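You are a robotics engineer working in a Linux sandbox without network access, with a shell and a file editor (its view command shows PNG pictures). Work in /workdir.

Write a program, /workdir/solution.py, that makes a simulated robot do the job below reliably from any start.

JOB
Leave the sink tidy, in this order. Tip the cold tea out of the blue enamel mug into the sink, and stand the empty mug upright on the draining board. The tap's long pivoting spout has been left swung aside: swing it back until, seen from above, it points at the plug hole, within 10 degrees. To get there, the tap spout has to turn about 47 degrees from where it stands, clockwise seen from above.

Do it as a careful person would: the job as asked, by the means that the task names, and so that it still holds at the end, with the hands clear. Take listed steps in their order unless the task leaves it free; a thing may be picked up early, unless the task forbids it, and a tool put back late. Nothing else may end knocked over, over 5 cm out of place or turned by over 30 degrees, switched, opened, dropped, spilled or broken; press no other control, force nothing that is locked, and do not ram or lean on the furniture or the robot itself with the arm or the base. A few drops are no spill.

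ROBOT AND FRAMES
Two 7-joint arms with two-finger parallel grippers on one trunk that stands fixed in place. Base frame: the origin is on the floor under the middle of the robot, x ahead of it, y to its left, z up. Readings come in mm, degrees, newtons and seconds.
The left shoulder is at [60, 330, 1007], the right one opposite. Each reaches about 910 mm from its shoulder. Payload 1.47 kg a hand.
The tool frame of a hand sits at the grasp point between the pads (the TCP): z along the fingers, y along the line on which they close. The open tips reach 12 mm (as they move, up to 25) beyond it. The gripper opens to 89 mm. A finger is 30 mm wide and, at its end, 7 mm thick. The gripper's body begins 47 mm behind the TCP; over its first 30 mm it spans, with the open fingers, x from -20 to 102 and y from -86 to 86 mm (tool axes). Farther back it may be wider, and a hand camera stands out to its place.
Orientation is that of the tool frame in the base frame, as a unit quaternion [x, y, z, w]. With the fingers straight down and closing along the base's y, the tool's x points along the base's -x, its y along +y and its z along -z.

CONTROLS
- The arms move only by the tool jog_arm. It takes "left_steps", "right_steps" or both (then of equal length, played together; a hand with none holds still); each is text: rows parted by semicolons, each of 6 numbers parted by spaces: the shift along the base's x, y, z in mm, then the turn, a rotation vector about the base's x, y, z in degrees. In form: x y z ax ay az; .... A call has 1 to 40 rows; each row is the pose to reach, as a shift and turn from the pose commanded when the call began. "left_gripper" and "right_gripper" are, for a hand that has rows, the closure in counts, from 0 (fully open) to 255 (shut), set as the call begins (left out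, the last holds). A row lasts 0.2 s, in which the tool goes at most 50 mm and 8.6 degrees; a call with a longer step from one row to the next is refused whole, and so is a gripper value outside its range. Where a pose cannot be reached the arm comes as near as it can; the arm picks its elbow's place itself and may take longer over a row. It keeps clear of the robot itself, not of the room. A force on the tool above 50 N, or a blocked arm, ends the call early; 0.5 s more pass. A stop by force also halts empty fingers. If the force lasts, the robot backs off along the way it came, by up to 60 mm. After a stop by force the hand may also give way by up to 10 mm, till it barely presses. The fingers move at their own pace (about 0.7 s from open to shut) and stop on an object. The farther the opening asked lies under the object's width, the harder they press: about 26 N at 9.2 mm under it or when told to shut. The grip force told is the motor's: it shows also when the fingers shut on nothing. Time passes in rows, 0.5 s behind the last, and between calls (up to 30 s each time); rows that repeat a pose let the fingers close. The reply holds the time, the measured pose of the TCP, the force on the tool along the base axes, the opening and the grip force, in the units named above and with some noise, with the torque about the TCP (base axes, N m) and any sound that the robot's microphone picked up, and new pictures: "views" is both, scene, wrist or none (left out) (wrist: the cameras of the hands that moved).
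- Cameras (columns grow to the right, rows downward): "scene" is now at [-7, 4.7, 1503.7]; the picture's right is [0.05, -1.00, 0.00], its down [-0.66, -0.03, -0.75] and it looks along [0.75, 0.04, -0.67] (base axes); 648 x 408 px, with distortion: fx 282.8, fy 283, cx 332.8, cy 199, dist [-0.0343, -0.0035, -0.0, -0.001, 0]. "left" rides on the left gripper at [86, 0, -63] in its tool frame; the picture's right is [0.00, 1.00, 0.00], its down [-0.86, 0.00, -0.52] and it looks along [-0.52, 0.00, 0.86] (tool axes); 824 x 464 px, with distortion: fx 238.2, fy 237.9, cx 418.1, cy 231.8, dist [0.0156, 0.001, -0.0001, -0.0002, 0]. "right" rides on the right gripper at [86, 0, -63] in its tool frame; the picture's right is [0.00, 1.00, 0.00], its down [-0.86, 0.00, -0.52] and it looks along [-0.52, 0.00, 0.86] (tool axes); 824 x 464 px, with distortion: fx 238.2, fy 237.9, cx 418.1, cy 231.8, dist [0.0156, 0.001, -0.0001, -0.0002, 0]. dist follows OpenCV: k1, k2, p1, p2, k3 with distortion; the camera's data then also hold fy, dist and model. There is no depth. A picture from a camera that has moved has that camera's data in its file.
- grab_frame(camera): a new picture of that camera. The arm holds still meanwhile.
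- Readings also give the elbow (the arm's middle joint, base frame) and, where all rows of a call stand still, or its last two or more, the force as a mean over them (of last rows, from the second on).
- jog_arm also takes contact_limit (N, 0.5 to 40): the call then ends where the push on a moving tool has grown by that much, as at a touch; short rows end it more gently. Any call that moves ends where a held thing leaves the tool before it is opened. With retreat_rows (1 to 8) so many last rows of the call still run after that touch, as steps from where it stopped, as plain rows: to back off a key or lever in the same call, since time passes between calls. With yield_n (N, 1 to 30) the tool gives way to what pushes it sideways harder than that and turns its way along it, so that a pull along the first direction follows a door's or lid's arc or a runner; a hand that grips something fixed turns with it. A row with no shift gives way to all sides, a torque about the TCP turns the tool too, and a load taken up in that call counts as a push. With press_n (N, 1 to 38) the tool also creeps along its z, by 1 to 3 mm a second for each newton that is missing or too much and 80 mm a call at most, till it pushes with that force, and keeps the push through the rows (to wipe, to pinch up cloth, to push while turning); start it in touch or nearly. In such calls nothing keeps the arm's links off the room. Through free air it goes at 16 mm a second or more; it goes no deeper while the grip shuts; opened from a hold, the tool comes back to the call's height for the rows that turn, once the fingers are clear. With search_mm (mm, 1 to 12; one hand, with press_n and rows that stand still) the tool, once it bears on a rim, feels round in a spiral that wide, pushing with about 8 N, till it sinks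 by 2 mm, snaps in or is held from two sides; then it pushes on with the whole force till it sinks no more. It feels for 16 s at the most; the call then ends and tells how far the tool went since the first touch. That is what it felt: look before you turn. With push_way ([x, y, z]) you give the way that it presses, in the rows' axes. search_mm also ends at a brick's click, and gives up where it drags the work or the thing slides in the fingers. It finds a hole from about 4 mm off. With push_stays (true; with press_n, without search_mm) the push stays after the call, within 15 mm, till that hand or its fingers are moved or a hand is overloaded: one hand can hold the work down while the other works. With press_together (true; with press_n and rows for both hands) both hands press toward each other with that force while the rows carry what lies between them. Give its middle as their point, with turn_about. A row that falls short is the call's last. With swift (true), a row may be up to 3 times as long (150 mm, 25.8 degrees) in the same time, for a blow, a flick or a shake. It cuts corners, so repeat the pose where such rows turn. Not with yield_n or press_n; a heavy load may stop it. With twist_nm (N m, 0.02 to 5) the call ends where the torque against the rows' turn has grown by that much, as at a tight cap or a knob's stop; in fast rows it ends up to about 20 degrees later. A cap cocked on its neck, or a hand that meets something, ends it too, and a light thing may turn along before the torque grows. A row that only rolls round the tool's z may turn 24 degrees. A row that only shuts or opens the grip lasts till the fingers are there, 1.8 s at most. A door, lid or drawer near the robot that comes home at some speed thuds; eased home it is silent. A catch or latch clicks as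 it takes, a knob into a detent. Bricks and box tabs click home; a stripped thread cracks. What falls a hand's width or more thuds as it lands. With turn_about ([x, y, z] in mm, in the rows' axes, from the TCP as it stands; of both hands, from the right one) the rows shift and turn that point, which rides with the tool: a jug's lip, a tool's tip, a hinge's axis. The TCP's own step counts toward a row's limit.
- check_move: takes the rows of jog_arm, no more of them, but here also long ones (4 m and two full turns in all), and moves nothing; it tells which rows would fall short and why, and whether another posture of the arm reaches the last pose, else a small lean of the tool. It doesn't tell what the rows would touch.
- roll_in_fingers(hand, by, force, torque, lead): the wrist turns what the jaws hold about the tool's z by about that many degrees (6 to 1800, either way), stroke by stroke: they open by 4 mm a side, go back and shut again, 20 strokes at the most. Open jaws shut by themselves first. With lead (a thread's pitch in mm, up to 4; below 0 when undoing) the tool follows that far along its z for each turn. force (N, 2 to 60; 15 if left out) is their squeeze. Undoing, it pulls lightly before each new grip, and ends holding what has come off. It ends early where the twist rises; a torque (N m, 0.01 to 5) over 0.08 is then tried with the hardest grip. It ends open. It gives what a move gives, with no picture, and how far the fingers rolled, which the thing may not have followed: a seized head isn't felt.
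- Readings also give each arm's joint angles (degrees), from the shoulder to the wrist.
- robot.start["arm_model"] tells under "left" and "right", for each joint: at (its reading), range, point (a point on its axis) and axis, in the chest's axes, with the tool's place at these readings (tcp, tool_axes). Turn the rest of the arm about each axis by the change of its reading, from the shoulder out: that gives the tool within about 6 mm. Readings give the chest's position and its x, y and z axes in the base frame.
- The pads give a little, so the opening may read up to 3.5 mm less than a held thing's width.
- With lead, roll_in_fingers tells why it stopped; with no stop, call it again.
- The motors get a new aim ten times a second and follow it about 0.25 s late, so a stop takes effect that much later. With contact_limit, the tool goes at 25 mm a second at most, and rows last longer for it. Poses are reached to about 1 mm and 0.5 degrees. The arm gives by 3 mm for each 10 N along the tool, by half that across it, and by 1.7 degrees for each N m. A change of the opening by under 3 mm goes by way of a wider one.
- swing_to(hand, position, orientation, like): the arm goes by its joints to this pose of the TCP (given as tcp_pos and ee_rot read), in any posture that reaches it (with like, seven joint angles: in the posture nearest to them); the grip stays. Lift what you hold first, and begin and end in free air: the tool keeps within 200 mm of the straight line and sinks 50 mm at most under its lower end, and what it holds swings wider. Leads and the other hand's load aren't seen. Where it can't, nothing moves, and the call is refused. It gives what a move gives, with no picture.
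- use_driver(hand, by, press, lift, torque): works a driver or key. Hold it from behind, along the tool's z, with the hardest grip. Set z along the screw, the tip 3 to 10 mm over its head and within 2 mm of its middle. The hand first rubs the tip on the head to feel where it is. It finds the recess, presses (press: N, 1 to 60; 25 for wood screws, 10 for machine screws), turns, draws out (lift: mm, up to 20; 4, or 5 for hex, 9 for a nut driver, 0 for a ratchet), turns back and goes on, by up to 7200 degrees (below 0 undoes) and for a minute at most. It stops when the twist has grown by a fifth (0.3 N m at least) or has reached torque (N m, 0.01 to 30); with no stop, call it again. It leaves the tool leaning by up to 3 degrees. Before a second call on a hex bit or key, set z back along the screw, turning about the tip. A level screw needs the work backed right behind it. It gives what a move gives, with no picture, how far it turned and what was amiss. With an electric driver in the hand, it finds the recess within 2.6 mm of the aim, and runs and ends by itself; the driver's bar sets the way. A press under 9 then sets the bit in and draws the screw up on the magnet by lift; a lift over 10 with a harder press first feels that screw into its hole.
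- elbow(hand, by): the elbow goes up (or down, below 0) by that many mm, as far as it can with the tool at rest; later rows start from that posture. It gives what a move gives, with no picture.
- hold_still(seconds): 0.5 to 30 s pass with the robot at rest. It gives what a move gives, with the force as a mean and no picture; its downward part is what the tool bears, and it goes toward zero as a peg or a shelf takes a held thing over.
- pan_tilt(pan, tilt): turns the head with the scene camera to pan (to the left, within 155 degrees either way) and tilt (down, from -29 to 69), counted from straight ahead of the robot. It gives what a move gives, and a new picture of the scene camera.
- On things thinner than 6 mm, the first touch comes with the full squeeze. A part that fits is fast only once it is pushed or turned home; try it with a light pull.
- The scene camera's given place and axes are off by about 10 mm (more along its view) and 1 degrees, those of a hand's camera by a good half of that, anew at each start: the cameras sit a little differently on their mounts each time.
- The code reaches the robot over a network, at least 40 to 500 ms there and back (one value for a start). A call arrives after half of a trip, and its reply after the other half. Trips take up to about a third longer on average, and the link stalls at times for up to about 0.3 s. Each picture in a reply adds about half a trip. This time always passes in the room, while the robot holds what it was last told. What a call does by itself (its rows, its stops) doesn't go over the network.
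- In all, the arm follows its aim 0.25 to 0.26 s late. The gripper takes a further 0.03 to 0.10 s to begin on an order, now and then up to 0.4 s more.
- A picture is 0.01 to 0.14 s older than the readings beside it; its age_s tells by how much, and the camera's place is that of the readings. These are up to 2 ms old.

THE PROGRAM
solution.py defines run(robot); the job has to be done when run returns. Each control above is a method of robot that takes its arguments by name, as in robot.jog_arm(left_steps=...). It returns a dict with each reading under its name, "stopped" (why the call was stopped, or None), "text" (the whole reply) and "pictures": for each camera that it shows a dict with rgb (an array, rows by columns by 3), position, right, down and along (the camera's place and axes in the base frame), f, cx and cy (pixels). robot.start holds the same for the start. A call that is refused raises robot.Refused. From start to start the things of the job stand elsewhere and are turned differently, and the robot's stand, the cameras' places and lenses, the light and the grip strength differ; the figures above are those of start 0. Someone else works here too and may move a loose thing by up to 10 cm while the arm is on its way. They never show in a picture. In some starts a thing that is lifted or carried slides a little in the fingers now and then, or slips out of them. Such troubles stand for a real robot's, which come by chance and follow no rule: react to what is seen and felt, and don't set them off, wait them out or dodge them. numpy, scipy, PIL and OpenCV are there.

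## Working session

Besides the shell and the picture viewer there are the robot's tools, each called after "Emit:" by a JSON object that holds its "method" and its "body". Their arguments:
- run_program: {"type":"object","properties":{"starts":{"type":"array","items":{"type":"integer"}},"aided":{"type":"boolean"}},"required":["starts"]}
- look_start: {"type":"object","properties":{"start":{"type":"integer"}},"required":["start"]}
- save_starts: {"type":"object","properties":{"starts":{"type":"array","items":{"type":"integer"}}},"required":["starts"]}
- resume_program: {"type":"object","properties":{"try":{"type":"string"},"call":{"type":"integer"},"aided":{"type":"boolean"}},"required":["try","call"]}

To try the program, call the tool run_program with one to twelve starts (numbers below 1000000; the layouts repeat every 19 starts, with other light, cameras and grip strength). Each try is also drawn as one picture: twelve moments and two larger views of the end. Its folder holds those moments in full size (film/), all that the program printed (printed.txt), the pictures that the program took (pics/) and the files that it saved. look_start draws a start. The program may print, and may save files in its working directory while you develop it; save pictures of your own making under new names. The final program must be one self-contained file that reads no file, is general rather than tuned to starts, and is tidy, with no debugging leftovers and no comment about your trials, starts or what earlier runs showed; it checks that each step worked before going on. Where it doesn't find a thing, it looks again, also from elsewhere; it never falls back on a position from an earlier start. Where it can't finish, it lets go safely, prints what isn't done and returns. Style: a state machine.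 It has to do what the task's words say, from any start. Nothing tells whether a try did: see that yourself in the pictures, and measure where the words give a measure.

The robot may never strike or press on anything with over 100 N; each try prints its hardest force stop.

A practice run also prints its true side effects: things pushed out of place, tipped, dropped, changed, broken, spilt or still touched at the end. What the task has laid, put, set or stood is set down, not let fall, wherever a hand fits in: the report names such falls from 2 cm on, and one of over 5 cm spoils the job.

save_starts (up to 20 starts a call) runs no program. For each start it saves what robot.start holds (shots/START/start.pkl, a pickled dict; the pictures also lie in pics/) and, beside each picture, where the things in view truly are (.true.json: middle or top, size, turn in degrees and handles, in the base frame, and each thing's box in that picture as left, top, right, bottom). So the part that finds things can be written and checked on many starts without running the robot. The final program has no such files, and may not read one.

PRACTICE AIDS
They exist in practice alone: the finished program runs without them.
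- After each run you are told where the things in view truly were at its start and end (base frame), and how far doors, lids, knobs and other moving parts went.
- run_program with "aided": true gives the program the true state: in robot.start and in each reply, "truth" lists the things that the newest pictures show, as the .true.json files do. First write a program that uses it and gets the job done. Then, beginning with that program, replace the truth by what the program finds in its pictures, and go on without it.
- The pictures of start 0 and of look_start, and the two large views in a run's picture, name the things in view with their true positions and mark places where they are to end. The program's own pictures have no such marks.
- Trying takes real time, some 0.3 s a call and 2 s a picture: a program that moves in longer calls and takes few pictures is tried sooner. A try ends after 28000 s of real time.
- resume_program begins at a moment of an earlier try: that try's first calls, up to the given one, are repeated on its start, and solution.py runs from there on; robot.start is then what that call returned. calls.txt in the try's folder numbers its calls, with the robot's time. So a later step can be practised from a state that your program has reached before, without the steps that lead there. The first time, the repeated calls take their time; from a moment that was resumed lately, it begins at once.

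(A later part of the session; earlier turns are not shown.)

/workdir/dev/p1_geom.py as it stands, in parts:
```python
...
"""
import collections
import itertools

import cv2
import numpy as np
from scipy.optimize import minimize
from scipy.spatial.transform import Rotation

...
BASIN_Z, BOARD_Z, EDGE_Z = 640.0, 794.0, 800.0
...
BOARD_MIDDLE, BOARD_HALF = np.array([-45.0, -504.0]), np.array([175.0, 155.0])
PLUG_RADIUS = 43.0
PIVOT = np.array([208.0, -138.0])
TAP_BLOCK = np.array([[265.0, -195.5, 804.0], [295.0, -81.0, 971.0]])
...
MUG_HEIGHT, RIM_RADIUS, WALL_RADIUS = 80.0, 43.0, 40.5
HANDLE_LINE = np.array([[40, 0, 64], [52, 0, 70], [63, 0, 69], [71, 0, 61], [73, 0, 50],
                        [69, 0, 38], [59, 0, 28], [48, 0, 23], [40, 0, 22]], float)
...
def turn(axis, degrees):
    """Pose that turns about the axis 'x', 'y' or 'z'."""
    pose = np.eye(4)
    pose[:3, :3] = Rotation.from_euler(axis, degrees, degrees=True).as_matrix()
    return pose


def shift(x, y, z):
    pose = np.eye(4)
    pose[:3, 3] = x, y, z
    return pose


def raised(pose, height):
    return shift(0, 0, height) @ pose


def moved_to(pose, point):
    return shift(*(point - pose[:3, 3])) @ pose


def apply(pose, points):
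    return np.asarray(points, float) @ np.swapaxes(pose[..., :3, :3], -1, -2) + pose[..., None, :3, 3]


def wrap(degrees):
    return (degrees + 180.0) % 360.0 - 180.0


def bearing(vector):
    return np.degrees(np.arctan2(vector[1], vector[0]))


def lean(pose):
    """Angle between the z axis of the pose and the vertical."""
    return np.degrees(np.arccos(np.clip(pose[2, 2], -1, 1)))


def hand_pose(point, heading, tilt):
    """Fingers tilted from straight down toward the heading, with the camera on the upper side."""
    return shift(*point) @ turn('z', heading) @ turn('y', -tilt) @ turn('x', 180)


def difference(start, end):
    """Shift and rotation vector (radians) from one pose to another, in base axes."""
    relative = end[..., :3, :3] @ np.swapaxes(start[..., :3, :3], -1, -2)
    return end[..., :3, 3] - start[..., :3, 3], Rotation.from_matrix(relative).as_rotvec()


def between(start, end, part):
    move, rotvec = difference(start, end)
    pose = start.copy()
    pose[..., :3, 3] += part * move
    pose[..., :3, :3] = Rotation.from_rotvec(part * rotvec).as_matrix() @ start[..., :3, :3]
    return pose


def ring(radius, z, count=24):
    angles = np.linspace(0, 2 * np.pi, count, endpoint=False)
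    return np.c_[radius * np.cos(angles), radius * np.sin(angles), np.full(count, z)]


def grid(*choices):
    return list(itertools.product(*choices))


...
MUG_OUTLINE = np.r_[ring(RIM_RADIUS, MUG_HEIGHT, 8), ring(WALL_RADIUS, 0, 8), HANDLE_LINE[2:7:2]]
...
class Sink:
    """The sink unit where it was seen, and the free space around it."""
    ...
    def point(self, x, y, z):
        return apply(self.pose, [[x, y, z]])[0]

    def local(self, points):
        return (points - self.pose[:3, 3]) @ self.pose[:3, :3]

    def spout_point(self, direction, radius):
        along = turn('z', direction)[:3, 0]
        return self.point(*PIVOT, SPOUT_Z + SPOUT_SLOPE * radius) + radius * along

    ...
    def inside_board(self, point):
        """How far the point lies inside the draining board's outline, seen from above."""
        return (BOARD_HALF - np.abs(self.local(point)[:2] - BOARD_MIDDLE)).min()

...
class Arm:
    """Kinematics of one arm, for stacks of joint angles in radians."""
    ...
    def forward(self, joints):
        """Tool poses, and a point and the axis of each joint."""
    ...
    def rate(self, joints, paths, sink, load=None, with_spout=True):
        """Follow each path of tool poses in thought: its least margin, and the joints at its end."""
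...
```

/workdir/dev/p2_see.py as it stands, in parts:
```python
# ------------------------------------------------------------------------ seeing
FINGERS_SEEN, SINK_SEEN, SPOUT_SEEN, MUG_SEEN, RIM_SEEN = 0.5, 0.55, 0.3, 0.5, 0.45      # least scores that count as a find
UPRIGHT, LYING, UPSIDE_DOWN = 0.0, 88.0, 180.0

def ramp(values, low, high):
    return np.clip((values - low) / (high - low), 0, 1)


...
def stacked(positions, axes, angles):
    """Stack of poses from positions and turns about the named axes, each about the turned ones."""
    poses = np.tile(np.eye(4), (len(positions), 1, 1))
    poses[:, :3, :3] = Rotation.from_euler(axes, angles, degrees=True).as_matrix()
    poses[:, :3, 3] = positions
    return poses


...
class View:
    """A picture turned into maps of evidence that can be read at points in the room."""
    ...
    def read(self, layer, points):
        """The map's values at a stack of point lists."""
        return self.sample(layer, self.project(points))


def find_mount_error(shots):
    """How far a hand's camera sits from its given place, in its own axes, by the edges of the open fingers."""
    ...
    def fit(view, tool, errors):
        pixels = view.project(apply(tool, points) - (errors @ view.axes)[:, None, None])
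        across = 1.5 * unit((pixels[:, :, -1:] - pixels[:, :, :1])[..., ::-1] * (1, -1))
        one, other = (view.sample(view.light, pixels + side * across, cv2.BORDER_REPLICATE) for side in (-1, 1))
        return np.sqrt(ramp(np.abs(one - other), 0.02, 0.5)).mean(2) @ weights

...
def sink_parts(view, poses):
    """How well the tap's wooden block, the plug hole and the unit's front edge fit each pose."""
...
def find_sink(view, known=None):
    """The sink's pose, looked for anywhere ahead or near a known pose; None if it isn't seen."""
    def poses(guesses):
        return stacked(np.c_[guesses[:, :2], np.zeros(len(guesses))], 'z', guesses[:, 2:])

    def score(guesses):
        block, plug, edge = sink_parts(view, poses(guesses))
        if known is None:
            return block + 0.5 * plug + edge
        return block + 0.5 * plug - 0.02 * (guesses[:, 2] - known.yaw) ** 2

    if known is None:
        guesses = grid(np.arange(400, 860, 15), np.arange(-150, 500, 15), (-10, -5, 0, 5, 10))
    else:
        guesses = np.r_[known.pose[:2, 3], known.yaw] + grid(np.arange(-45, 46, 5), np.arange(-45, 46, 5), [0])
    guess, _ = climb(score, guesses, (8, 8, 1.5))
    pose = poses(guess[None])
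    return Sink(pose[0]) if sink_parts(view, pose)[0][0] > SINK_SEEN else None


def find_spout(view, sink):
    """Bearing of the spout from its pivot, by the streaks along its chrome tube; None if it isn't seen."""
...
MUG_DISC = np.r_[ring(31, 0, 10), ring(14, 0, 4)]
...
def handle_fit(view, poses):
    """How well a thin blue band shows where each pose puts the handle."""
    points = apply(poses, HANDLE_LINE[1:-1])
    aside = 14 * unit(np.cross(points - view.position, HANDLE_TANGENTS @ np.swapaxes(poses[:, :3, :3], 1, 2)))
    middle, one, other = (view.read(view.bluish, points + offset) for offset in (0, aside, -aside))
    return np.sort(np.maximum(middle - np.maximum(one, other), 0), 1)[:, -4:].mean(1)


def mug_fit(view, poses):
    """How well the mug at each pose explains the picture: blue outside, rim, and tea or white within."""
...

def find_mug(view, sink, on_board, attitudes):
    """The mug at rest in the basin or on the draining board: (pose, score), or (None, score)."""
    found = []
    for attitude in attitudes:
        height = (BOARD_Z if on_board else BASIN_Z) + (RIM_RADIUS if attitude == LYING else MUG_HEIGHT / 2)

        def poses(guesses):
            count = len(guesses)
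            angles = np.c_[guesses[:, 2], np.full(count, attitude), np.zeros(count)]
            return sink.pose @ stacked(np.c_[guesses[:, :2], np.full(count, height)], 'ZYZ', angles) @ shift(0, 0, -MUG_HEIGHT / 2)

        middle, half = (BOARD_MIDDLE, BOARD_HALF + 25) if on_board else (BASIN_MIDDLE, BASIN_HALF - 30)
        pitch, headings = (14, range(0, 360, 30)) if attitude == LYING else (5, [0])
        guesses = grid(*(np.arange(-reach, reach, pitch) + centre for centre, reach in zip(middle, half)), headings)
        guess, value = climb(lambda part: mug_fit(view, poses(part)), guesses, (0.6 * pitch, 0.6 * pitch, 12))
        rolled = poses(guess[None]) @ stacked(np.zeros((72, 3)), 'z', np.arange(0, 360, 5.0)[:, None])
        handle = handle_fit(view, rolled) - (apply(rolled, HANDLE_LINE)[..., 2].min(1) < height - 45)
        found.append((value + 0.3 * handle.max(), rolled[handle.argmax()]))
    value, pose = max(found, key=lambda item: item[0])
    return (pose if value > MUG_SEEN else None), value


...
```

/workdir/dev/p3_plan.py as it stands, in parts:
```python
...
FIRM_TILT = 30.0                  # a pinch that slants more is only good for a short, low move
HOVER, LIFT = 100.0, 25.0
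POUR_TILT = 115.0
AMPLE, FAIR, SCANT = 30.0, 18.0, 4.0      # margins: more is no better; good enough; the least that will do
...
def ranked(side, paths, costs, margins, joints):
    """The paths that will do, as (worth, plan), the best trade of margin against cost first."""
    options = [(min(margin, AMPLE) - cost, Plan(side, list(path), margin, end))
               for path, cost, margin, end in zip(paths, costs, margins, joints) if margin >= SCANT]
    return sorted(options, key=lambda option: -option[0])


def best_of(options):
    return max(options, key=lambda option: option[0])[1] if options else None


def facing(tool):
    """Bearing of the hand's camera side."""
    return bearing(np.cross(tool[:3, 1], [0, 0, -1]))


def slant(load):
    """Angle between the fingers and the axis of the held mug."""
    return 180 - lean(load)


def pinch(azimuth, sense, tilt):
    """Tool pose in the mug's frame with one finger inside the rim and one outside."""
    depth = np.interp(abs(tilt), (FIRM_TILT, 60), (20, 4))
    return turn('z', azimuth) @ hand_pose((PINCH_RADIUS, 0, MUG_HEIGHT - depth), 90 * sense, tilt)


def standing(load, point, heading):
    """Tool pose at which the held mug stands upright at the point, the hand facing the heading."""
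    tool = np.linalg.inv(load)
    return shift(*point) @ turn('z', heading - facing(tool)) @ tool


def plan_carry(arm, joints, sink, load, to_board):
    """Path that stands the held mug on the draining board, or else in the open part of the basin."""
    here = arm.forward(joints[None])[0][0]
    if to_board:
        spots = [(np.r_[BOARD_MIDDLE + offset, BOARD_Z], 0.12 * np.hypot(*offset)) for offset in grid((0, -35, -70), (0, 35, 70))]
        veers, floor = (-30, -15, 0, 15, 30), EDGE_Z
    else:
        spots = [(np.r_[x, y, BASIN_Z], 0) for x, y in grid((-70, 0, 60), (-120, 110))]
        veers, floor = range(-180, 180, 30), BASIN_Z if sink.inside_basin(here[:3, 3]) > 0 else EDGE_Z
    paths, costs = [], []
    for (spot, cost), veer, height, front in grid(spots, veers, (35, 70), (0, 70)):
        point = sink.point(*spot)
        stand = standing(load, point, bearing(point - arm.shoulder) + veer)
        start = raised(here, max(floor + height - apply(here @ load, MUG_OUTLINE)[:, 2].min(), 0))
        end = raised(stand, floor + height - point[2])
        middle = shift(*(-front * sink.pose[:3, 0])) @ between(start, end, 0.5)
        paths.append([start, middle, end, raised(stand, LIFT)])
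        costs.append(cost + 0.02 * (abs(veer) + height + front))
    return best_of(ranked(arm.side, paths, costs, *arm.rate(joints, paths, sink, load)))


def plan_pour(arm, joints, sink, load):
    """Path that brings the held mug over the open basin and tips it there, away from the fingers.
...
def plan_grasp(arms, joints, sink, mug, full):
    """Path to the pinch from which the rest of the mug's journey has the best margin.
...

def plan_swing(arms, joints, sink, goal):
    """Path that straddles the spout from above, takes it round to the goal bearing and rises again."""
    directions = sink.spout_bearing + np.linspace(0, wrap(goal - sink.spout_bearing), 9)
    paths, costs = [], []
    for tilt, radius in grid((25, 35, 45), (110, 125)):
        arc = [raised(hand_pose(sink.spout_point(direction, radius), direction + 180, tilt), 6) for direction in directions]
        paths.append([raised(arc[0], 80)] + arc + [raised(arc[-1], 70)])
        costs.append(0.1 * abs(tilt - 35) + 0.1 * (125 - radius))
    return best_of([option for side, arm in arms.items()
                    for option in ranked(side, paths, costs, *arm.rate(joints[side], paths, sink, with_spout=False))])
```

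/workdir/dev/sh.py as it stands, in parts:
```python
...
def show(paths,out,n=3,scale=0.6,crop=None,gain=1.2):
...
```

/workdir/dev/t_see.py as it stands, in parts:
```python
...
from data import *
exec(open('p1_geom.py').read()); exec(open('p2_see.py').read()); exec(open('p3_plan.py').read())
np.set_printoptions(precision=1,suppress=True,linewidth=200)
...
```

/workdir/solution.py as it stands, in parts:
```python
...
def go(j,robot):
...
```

View /tmp/s.png

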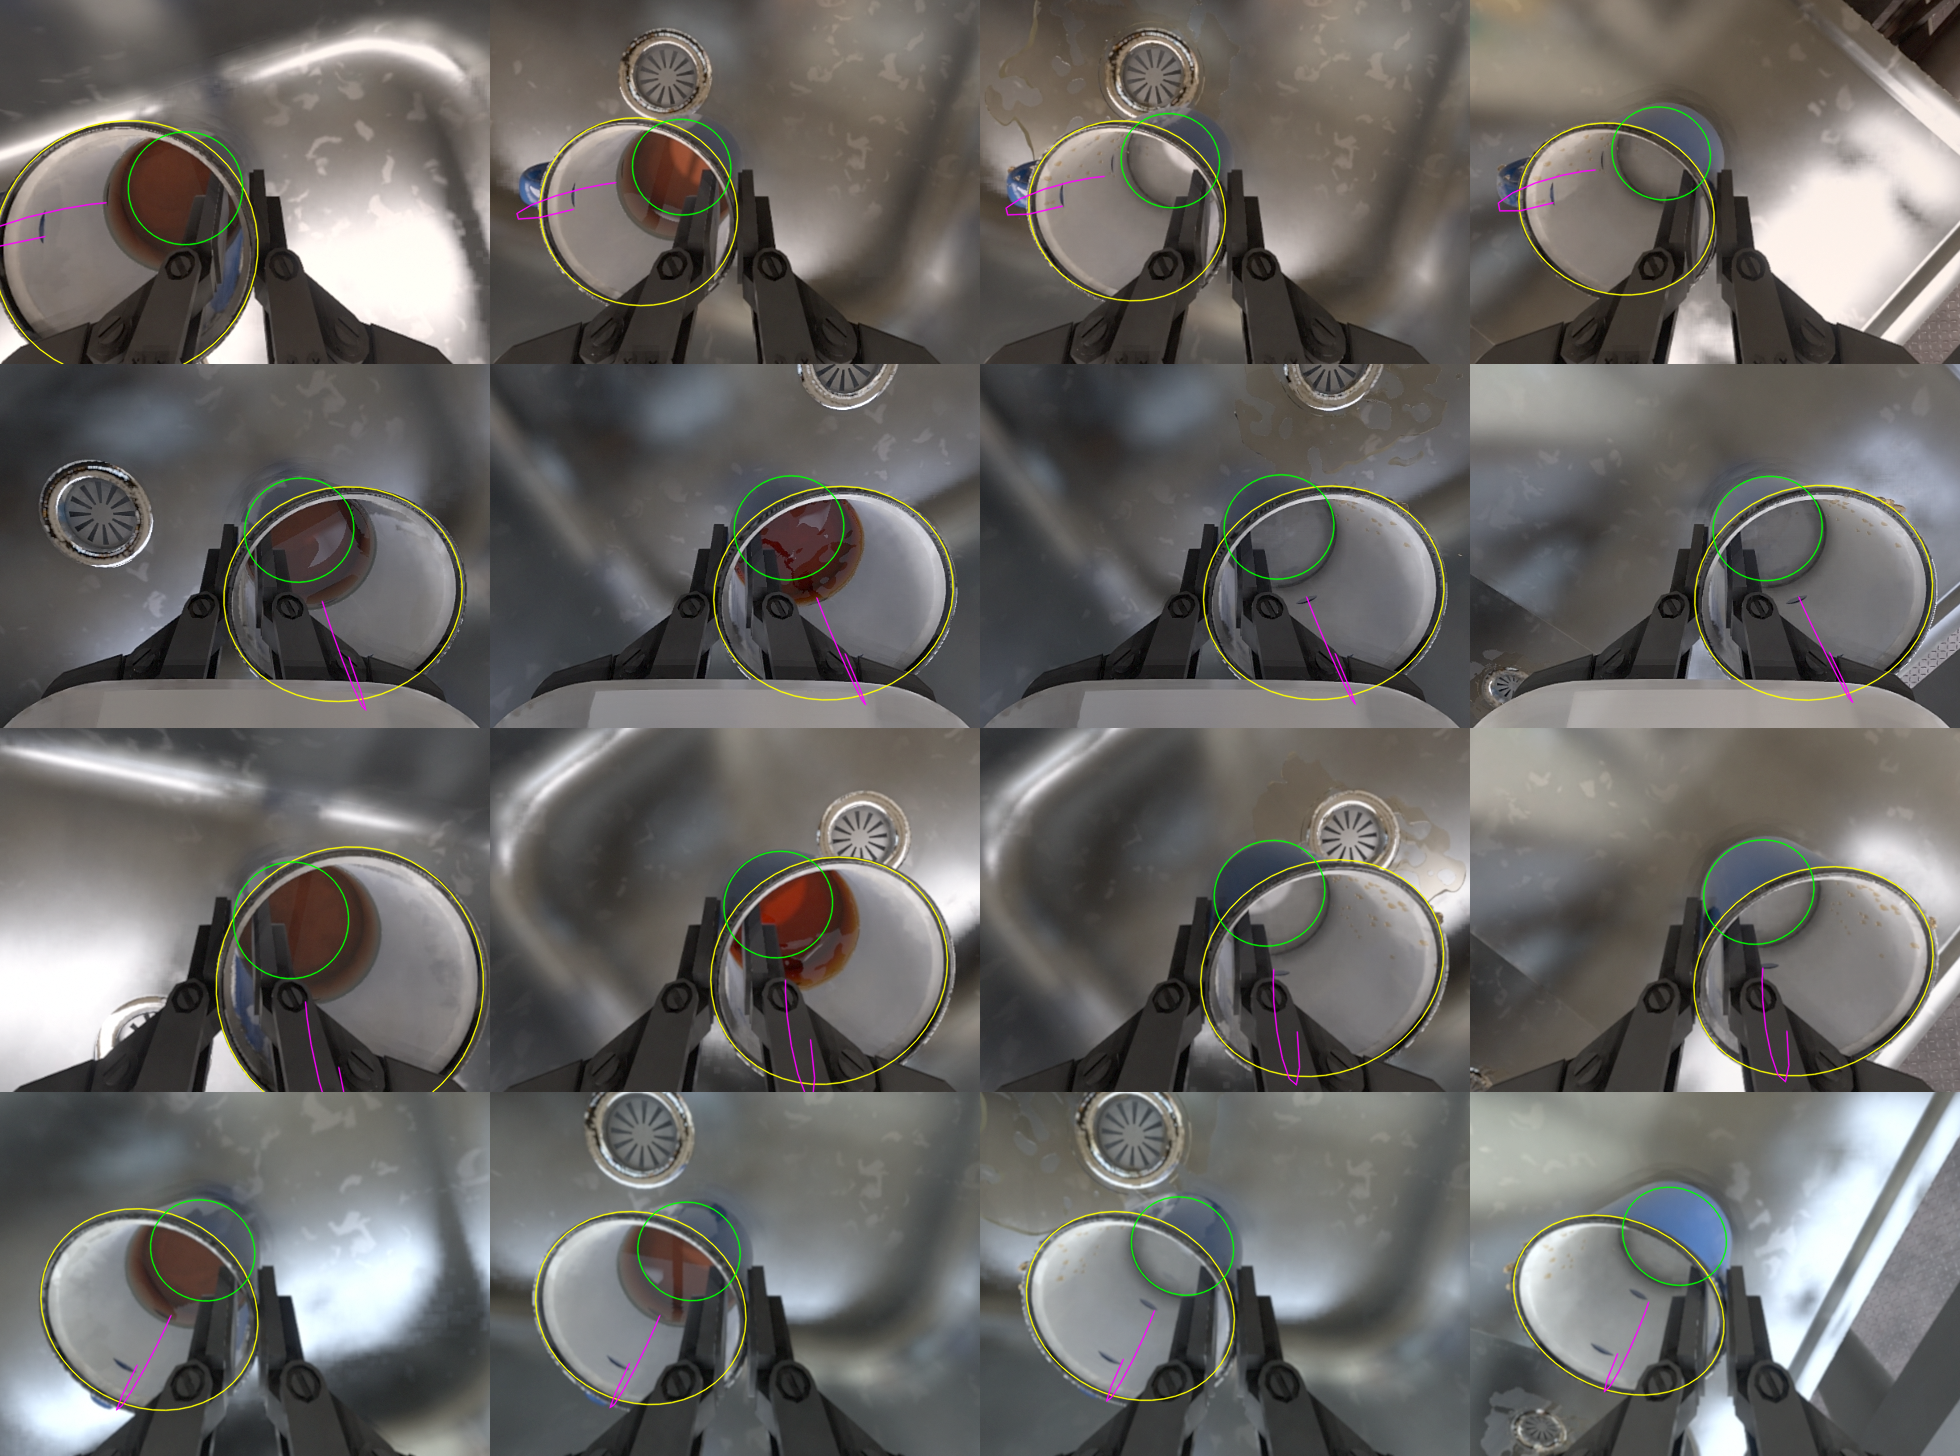

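```bash
cd /workdir/dev; export OMP_NUM_THREADS=1; python - <<'E'
s=open('p2_see.py').read()
a=s.index('FINGERS_SEEN,'); b=s.index('def ramp')
s=s[:a]+'''# The least scores that count as a find.
FINGERS_SEEN, SINK_SEEN, TAP_SEEN, SPOUT_SEEN = 0.5, 1.1, 0.65, 0.3
MUG_SEEN, HELD_MUG_SEEN, TEA_SEEN = 0.75, 0.5, 0.05
UPRIGHT, LYING = 0.0, 88.0


'''+s[b:]
s=s.replace('''    guess, _ = climb(score, guesses, (8, 8, 1.5))
    pose = poses(guess[None])
    return Sink(pose[0]) if sink_parts(view, pose)[0][0] > SINK_SEEN else None
''','''    guess, value = climb(score, guesses, (8, 8, 1.5))
    return Sink(poses(guess[None])[0]) if value > (SINK_SEEN if known is None else TAP_SEEN) else None
''')
a=s.index('def find_mug(')
s=s[:a]+'''def best_resting_mug(view, sink, surface, attitude, last):
    """The best fitting mug in this attitude on this surface, as (score, pose)."""
    level, corner, far_corner = surface
    height = level + (RIM_RADIUS if attitude == LYING else MUG_HEIGHT / 2)

    def poses(guesses):
        count = len(guesses)
        middles = np.c_[guesses[:, :2], np.full(count, height)]
        angles = np.c_[guesses[:, 2], np.full(count, attitude)]
        return sink.pose @ stacked(middles, 'ZY', angles) @ shift(0, 0, -MUG_HEIGHT / 2)

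    pitch, headings = (14, range(0, 360, 30)) if attitude == LYING else (5, [0])
    guesses = grid(*(np.arange(low, high, pitch) for low, high in zip(corner, far_corner)), headings)
    guess, value = climb(lambda part: mug_fit(view, poses(part)), guesses, (0.6 * pitch, 0.6 * pitch, 12))
    rolled = poses(guess[None]) @ stacked(np.zeros((72, 3)), 'z', np.arange(0, 360, 5.0)[:, None])
    handle = handle_fit(view, rolled) - (apply(rolled, HANDLE_LINE)[..., 2].min(1) < level - 2)
    if last is not None:
        handle += 0.05 * rolled[:, :3, 0] @ last[:3, 0]
    return value, rolled[handle.argmax()]


def find_mug(view, sink, last):
    """Pose of the mug at rest in the basin or beside it; None if it isn't seen.

    A handle that is hidden is taken to point as it did in the last pose.
    """
    fits = [best_resting_mug(view, sink, surface, attitude, last) for surface, attitude in grid(SURFACES, (UPRIGHT, LYING))]
    value, pose = max(fits, key=lambda fit: fit[0])
    return pose if value > MUG_SEEN else None


def find_held_mug(view, tool, load):
    """The mug's pose in the tool frame, looked for around the last one; None if it isn't seen."""
    def loads(guesses):
        return stacked(guesses[:, :3], 'XYZ', guesses[:, 3:]) @ load

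    def score(guesses):
        return mug_fit(view, tool @ loads(guesses)) - 0.006 * np.sum((guesses / spread) ** 2, 1)

    spread = np.array([6, 3, 14, 2.5, 12, 3])
    guess, value = climb(score, np.random.default_rng(0).normal(0, spread, (4000, 6)), spread / 2.5, rounds=10, brood=400)
    return loads(guess[None])[0] if value > HELD_MUG_SEEN else None


def shows_tea(view, mug):
    """Whether tea shows low down in the mug."""
    points = np.concatenate([MUG_DISC + (0, 0, height) for height in (5, 15, 25)])
    return view.read(view.tea, apply(mug[None], points)).mean() > TEA_SEEN


'''
open('p2_see.py','w').write(s)

s=open('p1_geom.py').read()
s=s.replace("import collections\nimport itertools\n","import collections\nimport contextlib\nimport enum\nimport itertools\n").replace("from scipy.optimize import minimize\n","")
s=s.replace("PLUG_RADIUS = 43.0\n","SURFACES = ((BASIN_Z, (-175, -275), (195, 275)), (BOARD_Z, (-245, -680), (160, -305)))      # height and corners\nPLUG_RADIUS = 43.0\n")
s=s.replace('''    def spout_point(self, direction, radius):''','''    def plug_bearing(self):
        """Bearing of the plug hole from the spout's pivot."""
        return self.yaw + bearing(-PIVOT)

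    def spout_point(self, direction, radius):''')
s=s.replace('''def ring(radius''','''def eased(path, speed, spin):
    """Poses along the path, one for each row of 0.2 s, with a soft start and stop."""
    times = [0.0]
    for start, end in zip(path, path[1:]):
        move, rotvec = difference(start, end)
        times.append(times[-1] + max(np.linalg.norm(move) / speed, np.degrees(np.linalg.norm(rotvec)) / spin, 1e-3))
    rows = np.arange(1, int(times[-1] / 0.2) + 4)
    strides = np.minimum(np.minimum(rows, rows[::-1]), 3)
    places = np.interp(np.cumsum(strides) / strides.sum() * times[-1], times, np.arange(len(path)))
    legs = np.minimum(places.astype(int), len(path) - 2)
    return [between(path[leg], path[leg + 1], place - leg) for leg, place in zip(legs, places)]


def ring(radius''')
open('p1_geom.py','w').write(s)

s=open('p3_plan.py').read()
s=s.replace('''def pinch(azimuth''','''def pinch_depth(load):
    """How far under the held mug's rim the grasp point lies."""
    return MUG_HEIGHT - np.linalg.inv(load)[2, 3]


def displacement(before, after):
    """The farthest that any part of the mug has moved between two poses."""
    return np.linalg.norm(apply(after, MUG_OUTLINE) - apply(before, MUG_OUTLINE), axis=1).max()


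def unrolled(mug, last):
    """The mug's pose, turned about its own axis till it is most like the last one."""
    return mug @ turn('z', bearing(last[:3, 0] @ mug[:3, :3]))


def pinch(azimuth''')
s=s.replace('''    return best_of(ranked(arm.side, paths, costs, *arm.rate(joints, paths, sink, load)))


def plan_pour''','''    margins, ends = arm.rate(joints, paths, sink, load)
    stands = raised(np.array(paths)[:, -1], -LIFT)
    leaving = arm.rate(ends, np.stack([stands, stands @ shift(0, 0, -HOVER)], 1), sink)[0]
    return best_of(ranked(arm.side, paths, costs, np.minimum(margins, leaving), ends))


def plan_pour''')
s=s.replace('''def plan_swing(arms, joints, sink, goal):
    """Path that straddles the spout from above, takes it round to the goal bearing and rises again."""
    directions = sink.spout_bearing + np.linspace(0, wrap(goal - sink.spout_bearing), 9)''','''def plan_swing(arms, joints, sink):
    """Path that comes down astride the spout and takes it round till it points at the plug hole."""
    directions = sink.spout_bearing + np.linspace(0, wrap(sink.plug_bearing() - sink.spout_bearing), 9)''')
s=s.rstrip('\n')+'''


def plan_retreat(arm, joints, sink):
    """The freest path on which the empty hand rises into the open air over the sink's front."""
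    here = arm.forward(joints[None])[0][0]
    x, y, z = sink.local(here[:3, 3])
    paths, costs = [], []
    for spot, part in grid(((x, y), (-90, y), (-90, np.clip(y, -80, 200))), (0, 0.5, 1)):
        top = sink.point(-140, spot[1], FREE_Z)
        steps = [moved_to(here, sink.point(*spot, max(z, height))) for height in (850, 960)]
        paths.append(steps + [between(moved_to(here, top), hand_pose(top, bearing(top - arm.shoulder), 30), part)])
        costs.append(3 * part + 0.02 * np.hypot(spot[0] - x, spot[1] - y))
    return paths[np.argmax(np.minimum(arm.rate(joints, paths, sink)[0], AMPLE) - costs)]


'''
s=s.replace("HOVER, LIFT = 100.0, 25.0\n","HOVER, NEAR, LIFT = 100.0, 55.0, 25.0\nFREE_Z = 1090.0                   # a hand this high may swing freely\n")
open('p3_plan.py','w').write(s)
E
cat > p4_job.py <<'E'
# ------------------------------------------------------------------------ the robot
SIDES = ('right', 'left')
OPEN, ASTRIDE_SPOUT, ASTRIDE_RIM, AROUND_SPOUT, SHUT = 0, 100, 120, 205, 255      # gripper closures
BRISK, STEADY, GENTLE, CREEP = (160, 35), (85, 25), (45, 20), (18, 10)            # paces, in mm and degrees a second
PARK_POSES = {'left': hand_pose((400, 440, 1160), -25, 40), 'right': hand_pose((400, -440, 1160), 25, 40)}
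PARK_JOINTS = [25, -59, -36, 134, -13, 62, -29]
EMPTY_OPENING = 3.0


class Mishap(Exception):
    """A step did not go as planned."""


class Body:
    """The arms and cameras, worked in terms of poses."""

    def __init__(self, robot):
        self.robot, self.readings = robot, robot.start
        self.arms = {side: Arm(robot.start, side) for side in SIDES}
        self.mount_errors = {side: np.zeros(3) for side in SIDES}
        self.parked = set()

    def pose(self, side):
        pose = shift(*self.readings[f'{side}_tcp_pos'])
        pose[:3, :3] = Rotation.from_quat(self.readings[f'{side}_ee_rot']).as_matrix()
        return pose

    def joints(self, side):
        return np.radians(self.readings[f'{side}_joint angles'])

    def all_joints(self):
        return {side: self.joints(side) for side in SIDES}

    def opening(self, side):
        return self.readings[f'{side}_gripper_width']

    def look(self, side):
        return View(self.robot.grab_frame(camera=side)['pictures'][side], self.mount_errors[side])

    def look_round(self, pan, tilt):
        self.readings = self.robot.pan_tilt(pan=pan, tilt=tilt)
        return View(self.readings['pictures']['scene'])

    def wait(self, seconds):
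        self.readings = self.robot.hold_still(seconds=seconds)

    def grip(self, side, closure):
        self.readings = self.robot.jog_arm(**{f'{side}_steps': '0 0 0 0 0 0', f'{side}_gripper': closure})

    def move(self, side, path, pace, closure=None, touch=None):
        """Follow the path. With a touch force, stop where it is felt and return whether it was."""
        options = {name: value for name, value in ((f'{side}_gripper', closure), ('contact_limit', touch)) if value is not None}
        aims = eased([self.pose(side), *path], *pace)
        self.parked.discard(side)
        while aims:
            here, rows, turned = self.pose(side), [], 0
            while aims and len(rows) < 40 and turned < 150:
                move, rotvec = difference(here, aims.pop(0))
                rows.append(' '.join(f'{value:.2f}' for value in (*move, *np.degrees(rotvec))))
                turned = np.degrees(np.linalg.norm(rotvec))
            self.readings = self.robot.jog_arm(**{f'{side}_steps': '; '.join(rows)}, **options)
            if self.readings['stopped']:
                if touch is None:
                    raise Mishap(self.readings['stopped'])
                return True
        move, rotvec = difference(self.pose(side), path[-1])
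        if np.linalg.norm(move) > 10 or np.degrees(np.linalg.norm(rotvec)) > 6:
            raise Mishap(f'the {side} arm fell short')
        return False

    def park(self, side):
        pose = PARK_POSES[side]
        self.readings = self.robot.swing_to(hand=side, position=pose[:3, 3].tolist(), like=PARK_JOINTS,
                                            orientation=Rotation.from_matrix(pose[:3, :3]).as_quat().tolist())
        if self.readings['stopped']:
            raise Mishap(self.readings['stopped'])
        self.parked.add(side)

    def park_and_calibrate(self, side):
        """Park the arm, and find how its camera sits from the open fingers in a picture before and one after."""
        self.mount_errors[side] = np.zeros(3)
        self.grip(side, OPEN)
        before = self.look(side), self.pose(side)
        self.park(side)
        self.mount_errors[side] = find_mount_error([before, (self.look(side), self.pose(side))])


# ------------------------------------------------------------------------ the job
HEAD_VIEWS = ((0, 42), (15, 50), (-15, 35), (35, 42), (-35, 42))      # pan and tilt
HAND_VIEWS = (('left', (-55, -70, 1145), 0, 41), ('right', (-70, -230, 1120), 10, 42),
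              ('left', (-60, 60, 1100), -10, 25), ('right', (-120, -480, 1110), 0, 30))      # place, heading and tilt
AIM_TOLERANCE = 4.0
SHALLOW_PINCH = 8.0
MOST_VISITS, MOST_REGRIPS = 10, 3


class State(enum.Enum):
    SURVEY = enum.auto()
    FIND_MUG = enum.auto()
    REACH = enum.auto()
    PICK_UP = enum.auto()
    CHECK_HOLD = enum.auto()
    POUR = enum.auto()
    STAND_IN_BASIN = enum.auto()
    STAND_ON_BOARD = enum.auto()
    CHECK_SPOUT = enum.auto()
    SWING_SPOUT = enum.auto()
    RECOVER = enum.auto()
    RETIRE = enum.auto()
    END = enum.auto()


class Job:
    """The state machine. Each state has a method of its name, which returns the next state."""

    def __init__(self, robot):
        self.body = Body(robot)
        self.troubles = (Mishap, robot.Refused)
        self.sink = self.mug = None
        self.side = self.load = None      # the hand that takes the mug, and the mug's pose in its tool frame
        self.holding = self.emptied = self.placed = self.aimed = False
        self.visits = collections.Counter()

    def run(self):
        state = State.SURVEY
        while state is not State.END:
            self.visits[state] += 1
            if self.visits[state] > MOST_VISITS * (2 if state is State.CHECK_HOLD else 1):
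                state = State.RETIRE
            try:
                state = getattr(self, state.name.lower())()
            except self.troubles as trouble:
                print(f'{state.name}: {trouble}')
                state = State.RECOVER

    # ---- states
    def survey(self):
        """Find the sink with the head camera, then its exact place and the spout with a hand's."""
        for side in SIDES:
            self.body.park_and_calibrate(side)
        for pan, tilt in HEAD_VIEWS:
            self.sink = find_sink(self.body.look_round(pan, tilt))
            if self.sink is not None and self.locate_tap():
                return State.FIND_MUG
        print('The sink and its tap were not found.')
        return State.RETIRE

    def find_mug(self):
        """Look for the mug, and see whether it stands emptied on the draining board."""
        for view in self.views():
            mug = find_mug(view, self.sink, self.mug)
            if mug is not None:
                self.mug = mug
                stands = lean(mug) < 10 and mug[2, 3] > BOARD_Z - 10 and self.sink.inside_board(mug[:3, 3]) > WALL_RADIUS
                self.placed = self.emptied and stands
                if not self.placed:
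                    return State.REACH
                return State.RETIRE if self.aimed else State.CHECK_SPOUT
        self.placed = False
        raise Mishap('the mug was not found')

    def reach(self):
        """Bring the open fingers just over the rim, looking on the way whether the mug is still there."""
        self.aimed = False
        self.stow(*SIDES)
        plan = plan_grasp(self.body.arms, self.body.all_joints(), self.sink, self.mug, not self.emptied)
        if plan is None:
            raise Mishap('there is no room to grip the mug')
        self.side, self.load = plan.side, np.linalg.inv(plan.path[-1]) @ self.mug
        self.body.move(self.side, plan.path[:1], BRISK, ASTRIDE_RIM)
        for via, gap, pace in ((plan.path[1:2], HOVER, BRISK), ([], NEAR, GENTLE), ([], NEAR, GENTLE)):
            mug = find_mug(self.body.look(self.side), self.sink, self.mug)
            if mug is None:
                return State.FIND_MUG
            if displacement(self.mug, unrolled(mug, self.mug)) > 18 or mug[:3, 0] @ self.mug[:3, 0] < 0.9:
                print('The mug is not as it was seen before.')
                self.mug = mug
                return State.REACH
            self.mug = unrolled(mug, self.mug)
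            self.body.move(self.side, [*via, self.mug @ np.linalg.inv(self.load) @ shift(0, 0, -gap)], pace)
        return State.PICK_UP

    def pick_up(self):
        """Lower the fingers astride the rim, pinch it and lift the mug off the ground."""
        grasp = self.mug @ np.linalg.inv(self.load)
        if not self.body.move(self.side, [grasp], CREEP, touch=6):
            load = find_held_mug(self.body.look(self.side), self.body.pose(self.side), self.load)
            if load is not None and displacement(self.load, load) < 25:
                self.body.grip(self.side, SHUT)
                self.holding = self.body.opening(self.side) > EMPTY_OPENING
        if not self.holding:
            self.let_go()
            raise Mishap('the fingers missed the rim')
        self.body.move(self.side, [raised(grasp, LIFT)], GENTLE)
        return State.CHECK_HOLD

    def check_hold(self):
        """See how the mug hangs in the fingers and whether tea is left in it."""
        view = self.look_at_load()
        mug = self.body.pose(self.side) @ self.load
        self.emptied = self.emptied and not shows_tea(view, mug)
        if lean(mug) > 45 or (pinch_depth(self.load) < SHALLOW_PINCH and self.visits[State.STAND_IN_BASIN] < MOST_REGRIPS):
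            print('The mug needs a new grip.')
            return State.STAND_IN_BASIN
        return State.STAND_ON_BOARD if self.emptied else State.POUR

    def pour(self):
        """Tip the mug over the basin, let it drain and bring it upright again."""
        planned = self.load
        plan = plan_pour(self.body.arms[self.side], self.body.joints(self.side), self.sink, planned)
        if plan is None:
            return State.STAND_IN_BASIN
        self.body.move(self.side, plan.path[:2], STEADY)
        self.look_at_load()
        if displacement(planned, self.load) < 18 and pinch_depth(self.load) > min(pinch_depth(planned) - 5, SHALLOW_PINCH):
            self.body.move(self.side, plan.path[2:], STEADY)
            self.body.wait(2)
            self.body.move(self.side, plan.path[-2:0:-1], STEADY)
            self.emptied = True
        return State.CHECK_HOLD

    def stand_in_basin(self):
        """Stand the mug in the open part of the basin, to take hold of it anew."""
        return State.FIND_MUG if self.stand(on_board=False) else State.RETIRE

    def stand_on_board(self):
        return State.FIND_MUG if self.stand(on_board=True) else State.STAND_IN_BASIN

    def check_spout(self):
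        """Measure where the spout points; once it is right, the mug gets a last look."""
        if not self.locate_tap():
            raise Mishap('the spout was not found')
        self.aimed = abs(wrap(self.sink.spout_bearing - self.sink.plug_bearing())) < AIM_TOLERANCE
        return State.FIND_MUG if self.aimed else State.SWING_SPOUT

    def swing_spout(self):
        """Lead the spout round between loosely closed fingers."""
        self.stow(*SIDES)
        plan = plan_swing(self.body.arms, self.body.all_joints(), self.sink)
        if plan is None:
            raise Mishap('the spout is out of reach')
        side, (above, astride, *arc, _) = plan.side, plan.path
        self.body.move(side, [above], BRISK, ASTRIDE_SPOUT)
        if not self.body.move(side, [astride], GENTLE, touch=6):
            self.body.grip(side, AROUND_SPOUT)
            self.body.move(side, arc, GENTLE, touch=15)
            self.body.grip(side, ASTRIDE_SPOUT)
        self.body.move(side, [raised(self.body.pose(side), 70)], GENTLE)
        self.sink.spout_bearing = None
        return State.CHECK_SPOUT

    def recover(self):
        """After a mishap, go on with the mug if it is still held, or else stand back and look again."""
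        self.body.wait(1)
        self.holding = self.holding and self.body.opening(self.side) > EMPTY_OPENING
        if self.holding:
            return State.CHECK_HOLD
        self.stow(*SIDES[::-1])
        return State.SURVEY if self.sink is None else State.FIND_MUG

    def retire(self):
        """Put down what is still held, take the hands clear and tell what isn't done."""
        for put_down in (lambda: self.stand(on_board=False), lambda: self.set_down(300)):
            with contextlib.suppress(*self.troubles):
                if self.holding:
                    put_down()
        for side in SIDES:
            with contextlib.suppress(*self.troubles):
                if not (self.holding and side == self.side):
                    self.stow(side)
        steps = (('emptying the mug', self.emptied), ('standing it on the draining board', self.placed),
                 ('swinging the spout over the plug hole', self.aimed))
        undone = [name for name, done in steps if not done]
        print('Not done: ' + '; '.join(undone) + '.' if undone else 'The sink is tidy.')
        return State.END

    # ---- steps that several states share
    def stow(self, *sides):
        """Take these empty hands out of the sink and park them."""
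        for side in sides:
            if side not in self.body.parked:
                if self.sink is not None and self.body.pose(side)[2, 3] < FREE_Z - 10:
                    self.body.move(side, plan_retreat(self.body.arms[side], self.body.joints(side), self.sink), BRISK)
                self.body.park(side)

    def views(self):
        """Pictures of the sink by the hands' cameras, from one viewpoint after another."""
        for side, place, heading, tilt in HAND_VIEWS:
            pose = hand_pose(self.sink.point(*place), self.sink.yaw + heading, tilt)
            is_near = np.linalg.norm(difference(self.body.pose(side), pose)[0]) < 40
            self.stow(*(other for other in SIDES if other != side or not is_near))
            if self.body.arms[side].rate(self.body.joints(side), [[pose]], self.sink)[0][0] >= SCANT:
                self.body.move(side, [pose], BRISK, OPEN)
                yield self.body.look(side)

    def locate_tap(self):
        """Measure the sink's place and the spout's bearing from nearby; False if they weren't seen."""
        for view in self.views():
            sink = find_sink(view, self.sink)
            if sink is not None:
                sink.spout_bearing = find_spout(view, sink)
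                if sink.spout_bearing is not None:
                    self.sink = sink
                    return True
        return False

    def look_at_load(self):
        """Measure anew how the mug sits in the fingers; returns the view."""
        view = self.body.look(self.side)
        if self.body.opening(self.side) < EMPTY_OPENING:
            raise Mishap('the mug slipped out of the fingers')
        load = find_held_mug(view, self.body.pose(self.side), self.load)
        if load is not None:
            self.load = load
        return view

    def stand(self, on_board):
        """Carry the mug to the draining board or the open basin and stand it there; False if there is no way."""
        plan = plan_carry(self.body.arms[self.side], self.body.joints(self.side), self.sink, self.load, on_board)
        if plan is None:
            return False
        spot = (plan.path[-1] @ self.load)[:3, 3]
        self.body.move(self.side, plan.path[:-1], STEADY)
        self.look_at_load()
        self.body.move(self.side, [standing(self.load, spot, facing(plan.path[-1]))], GENTLE)
        self.set_down(LIFT + 25)
        return True

    def set_down(self, depth):
        """Lower the mug until the ground bears it, then let go."""
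        if not self.body.move(self.side, [raised(self.body.pose(self.side), -depth)], CREEP, touch=4):
            raise Mishap('no ground was felt under the mug')
        self.mug = self.body.pose(self.side) @ self.load
        self.let_go()

    def let_go(self):
        self.body.grip(self.side, ASTRIDE_RIM)
        self.holding = False
        self.body.move(self.side, [self.body.pose(self.side) @ shift(0, 0, -HOVER)], GENTLE)


def run(robot):
    Job(robot).run()
E
cat > trace.py <<'E'


# ---- development tracing (not part of the final program)
import pickle, time
np.set_printoptions(precision=1, suppress=True, linewidth=200)
_shots = []
def _wrap_state(name):
    inner = getattr(Job, name)
    def outer(self):
        global _job, _state
        _job, _state = self, name
        print('%6.1f' % self.body.readings['t'], '==', name.upper())
        return inner(self)
    setattr(Job, name, outer)
for _s in State:
    if _s is not State.END: _wrap_state(_s.name.lower())
_look = Body.look
def look(self, side):
    r = self.robot.grab_frame(camera=side); p = dict(r['pictures'][side]); v = View(p, self.mount_errors[side])
    q = dict(p); q['rgb'] = cv2.imencode('.png', np.ascontiguousarray(p['rgb']))[1]
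    _shots.append(dict(tag=_state, camera=side, pic=q, truth=r.get('truth', []), tool=self.pose(side), width=self.opening(side), err=self.mount_errors[side],
                       sink=None if _job.sink is None else _job.sink.pose, mug=_job.mug, load=_job.load, t=self.readings['t']))
    m = [t for t in r.get('truth', []) if t['name'] == 'enamel mug']
    if m: print('       truth', m[0]['centre'], m[0]['yaw'], m[0]['tilt'])
    return v
Body.look = look
_climb = climb; _vals = []
def climb(*a, **k):
    r = _climb(*a, **k); _vals.append(round(float(r[1]), 2)); return r
def _traced(name, show):
    inner = globals()[name]
    def outer(*a):
        del _vals[:]; t = time.process_time(); r = inner(*a)
        print('      ', name, '#%d' % (len(_shots) - 1), None if r is None else show(r, *a), _vals or '', 'cpu %.1f' % (time.process_time() - t)); return r
    globals()[name] = outer
_traced('find_mount_error', lambda r, *a: r)
_traced('find_sink', lambda r, *a: '%s %.1f' % (r.pose[:2, 3], r.yaw))
_traced('find_spout', lambda r, v, s: '%.1f off %.1f' % (r, wrap(r - s.plug_bearing())))
_traced('find_mug', lambda r, v, s, l: '%s local %s handle %.0f lean %.0f axis %.0f' % (apply(r, [[16, 0, 40]])[0], s.local(r[:3, 3]), bearing(r[:3, 0]), lean(r), bearing(r[:3, 2])))
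_traced('find_held_mug', lambda r, v, t, l: '%s lean %.0f depth %.0f slant %.0f moved %.0f w %.1f' % (apply(t @ r, [[16, 0, 40]])[0], lean(t @ r), pinch_depth(r), slant(r), displacement(l, r), _job.body.opening(_job.side)))
_traced('shows_tea', lambda r, v, m: '%s %.2f' % (r, v.read(v.tea, apply(m[None], np.concatenate([MUG_DISC + (0, 0, h) for h in (5, 15, 25)]))).mean()))
_traced('plan_grasp', lambda r, arms, j, s, m, f: '%s margin %.0f slant %.0f facing %.0f' % (r.side, r.margin, slant(np.linalg.inv(r.path[-1]) @ m), facing(r.path[-1])))
_traced('plan_swing', lambda r, *a: '%s margin %.0f' % (r.side, r.margin))
_move = Body.move
def move(self, side, path, pace, closure=None, touch=None):
    r = _move(self, side, path, pace, closure, touch)
    if touch: print('       touch', r, self.pose(side)[:3, 3], 'left', difference(self.pose(side), path[-1])[0], self.readings[side + '_contact_force'])
    return r
Body.move = move
_run = run
def run(robot):
    try: _run(robot)
    finally: pickle.dump(_shots, open('shots.pkl', 'wb'))
E
cat > build.sh <<'E'
#!/bin/sh
cd /workdir/dev; cat p1_geom.py p2_see.py p3_plan.py p4_job.py "$@" > ../solution.py; python -m py_compile ../solution.py; wc -l ../solution.py
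E
chmod +x build.sh; mv trace.py tracing.py; tail -c 50 p1_geom.py | od -c | tail -3; ./build.sh tracing.py
```

```text
0000040   n       l   e   a   s   t   ,       j   o   i   n   t   s  \n
0000060  \n  \n
0000062
1067 ../solution.py
```

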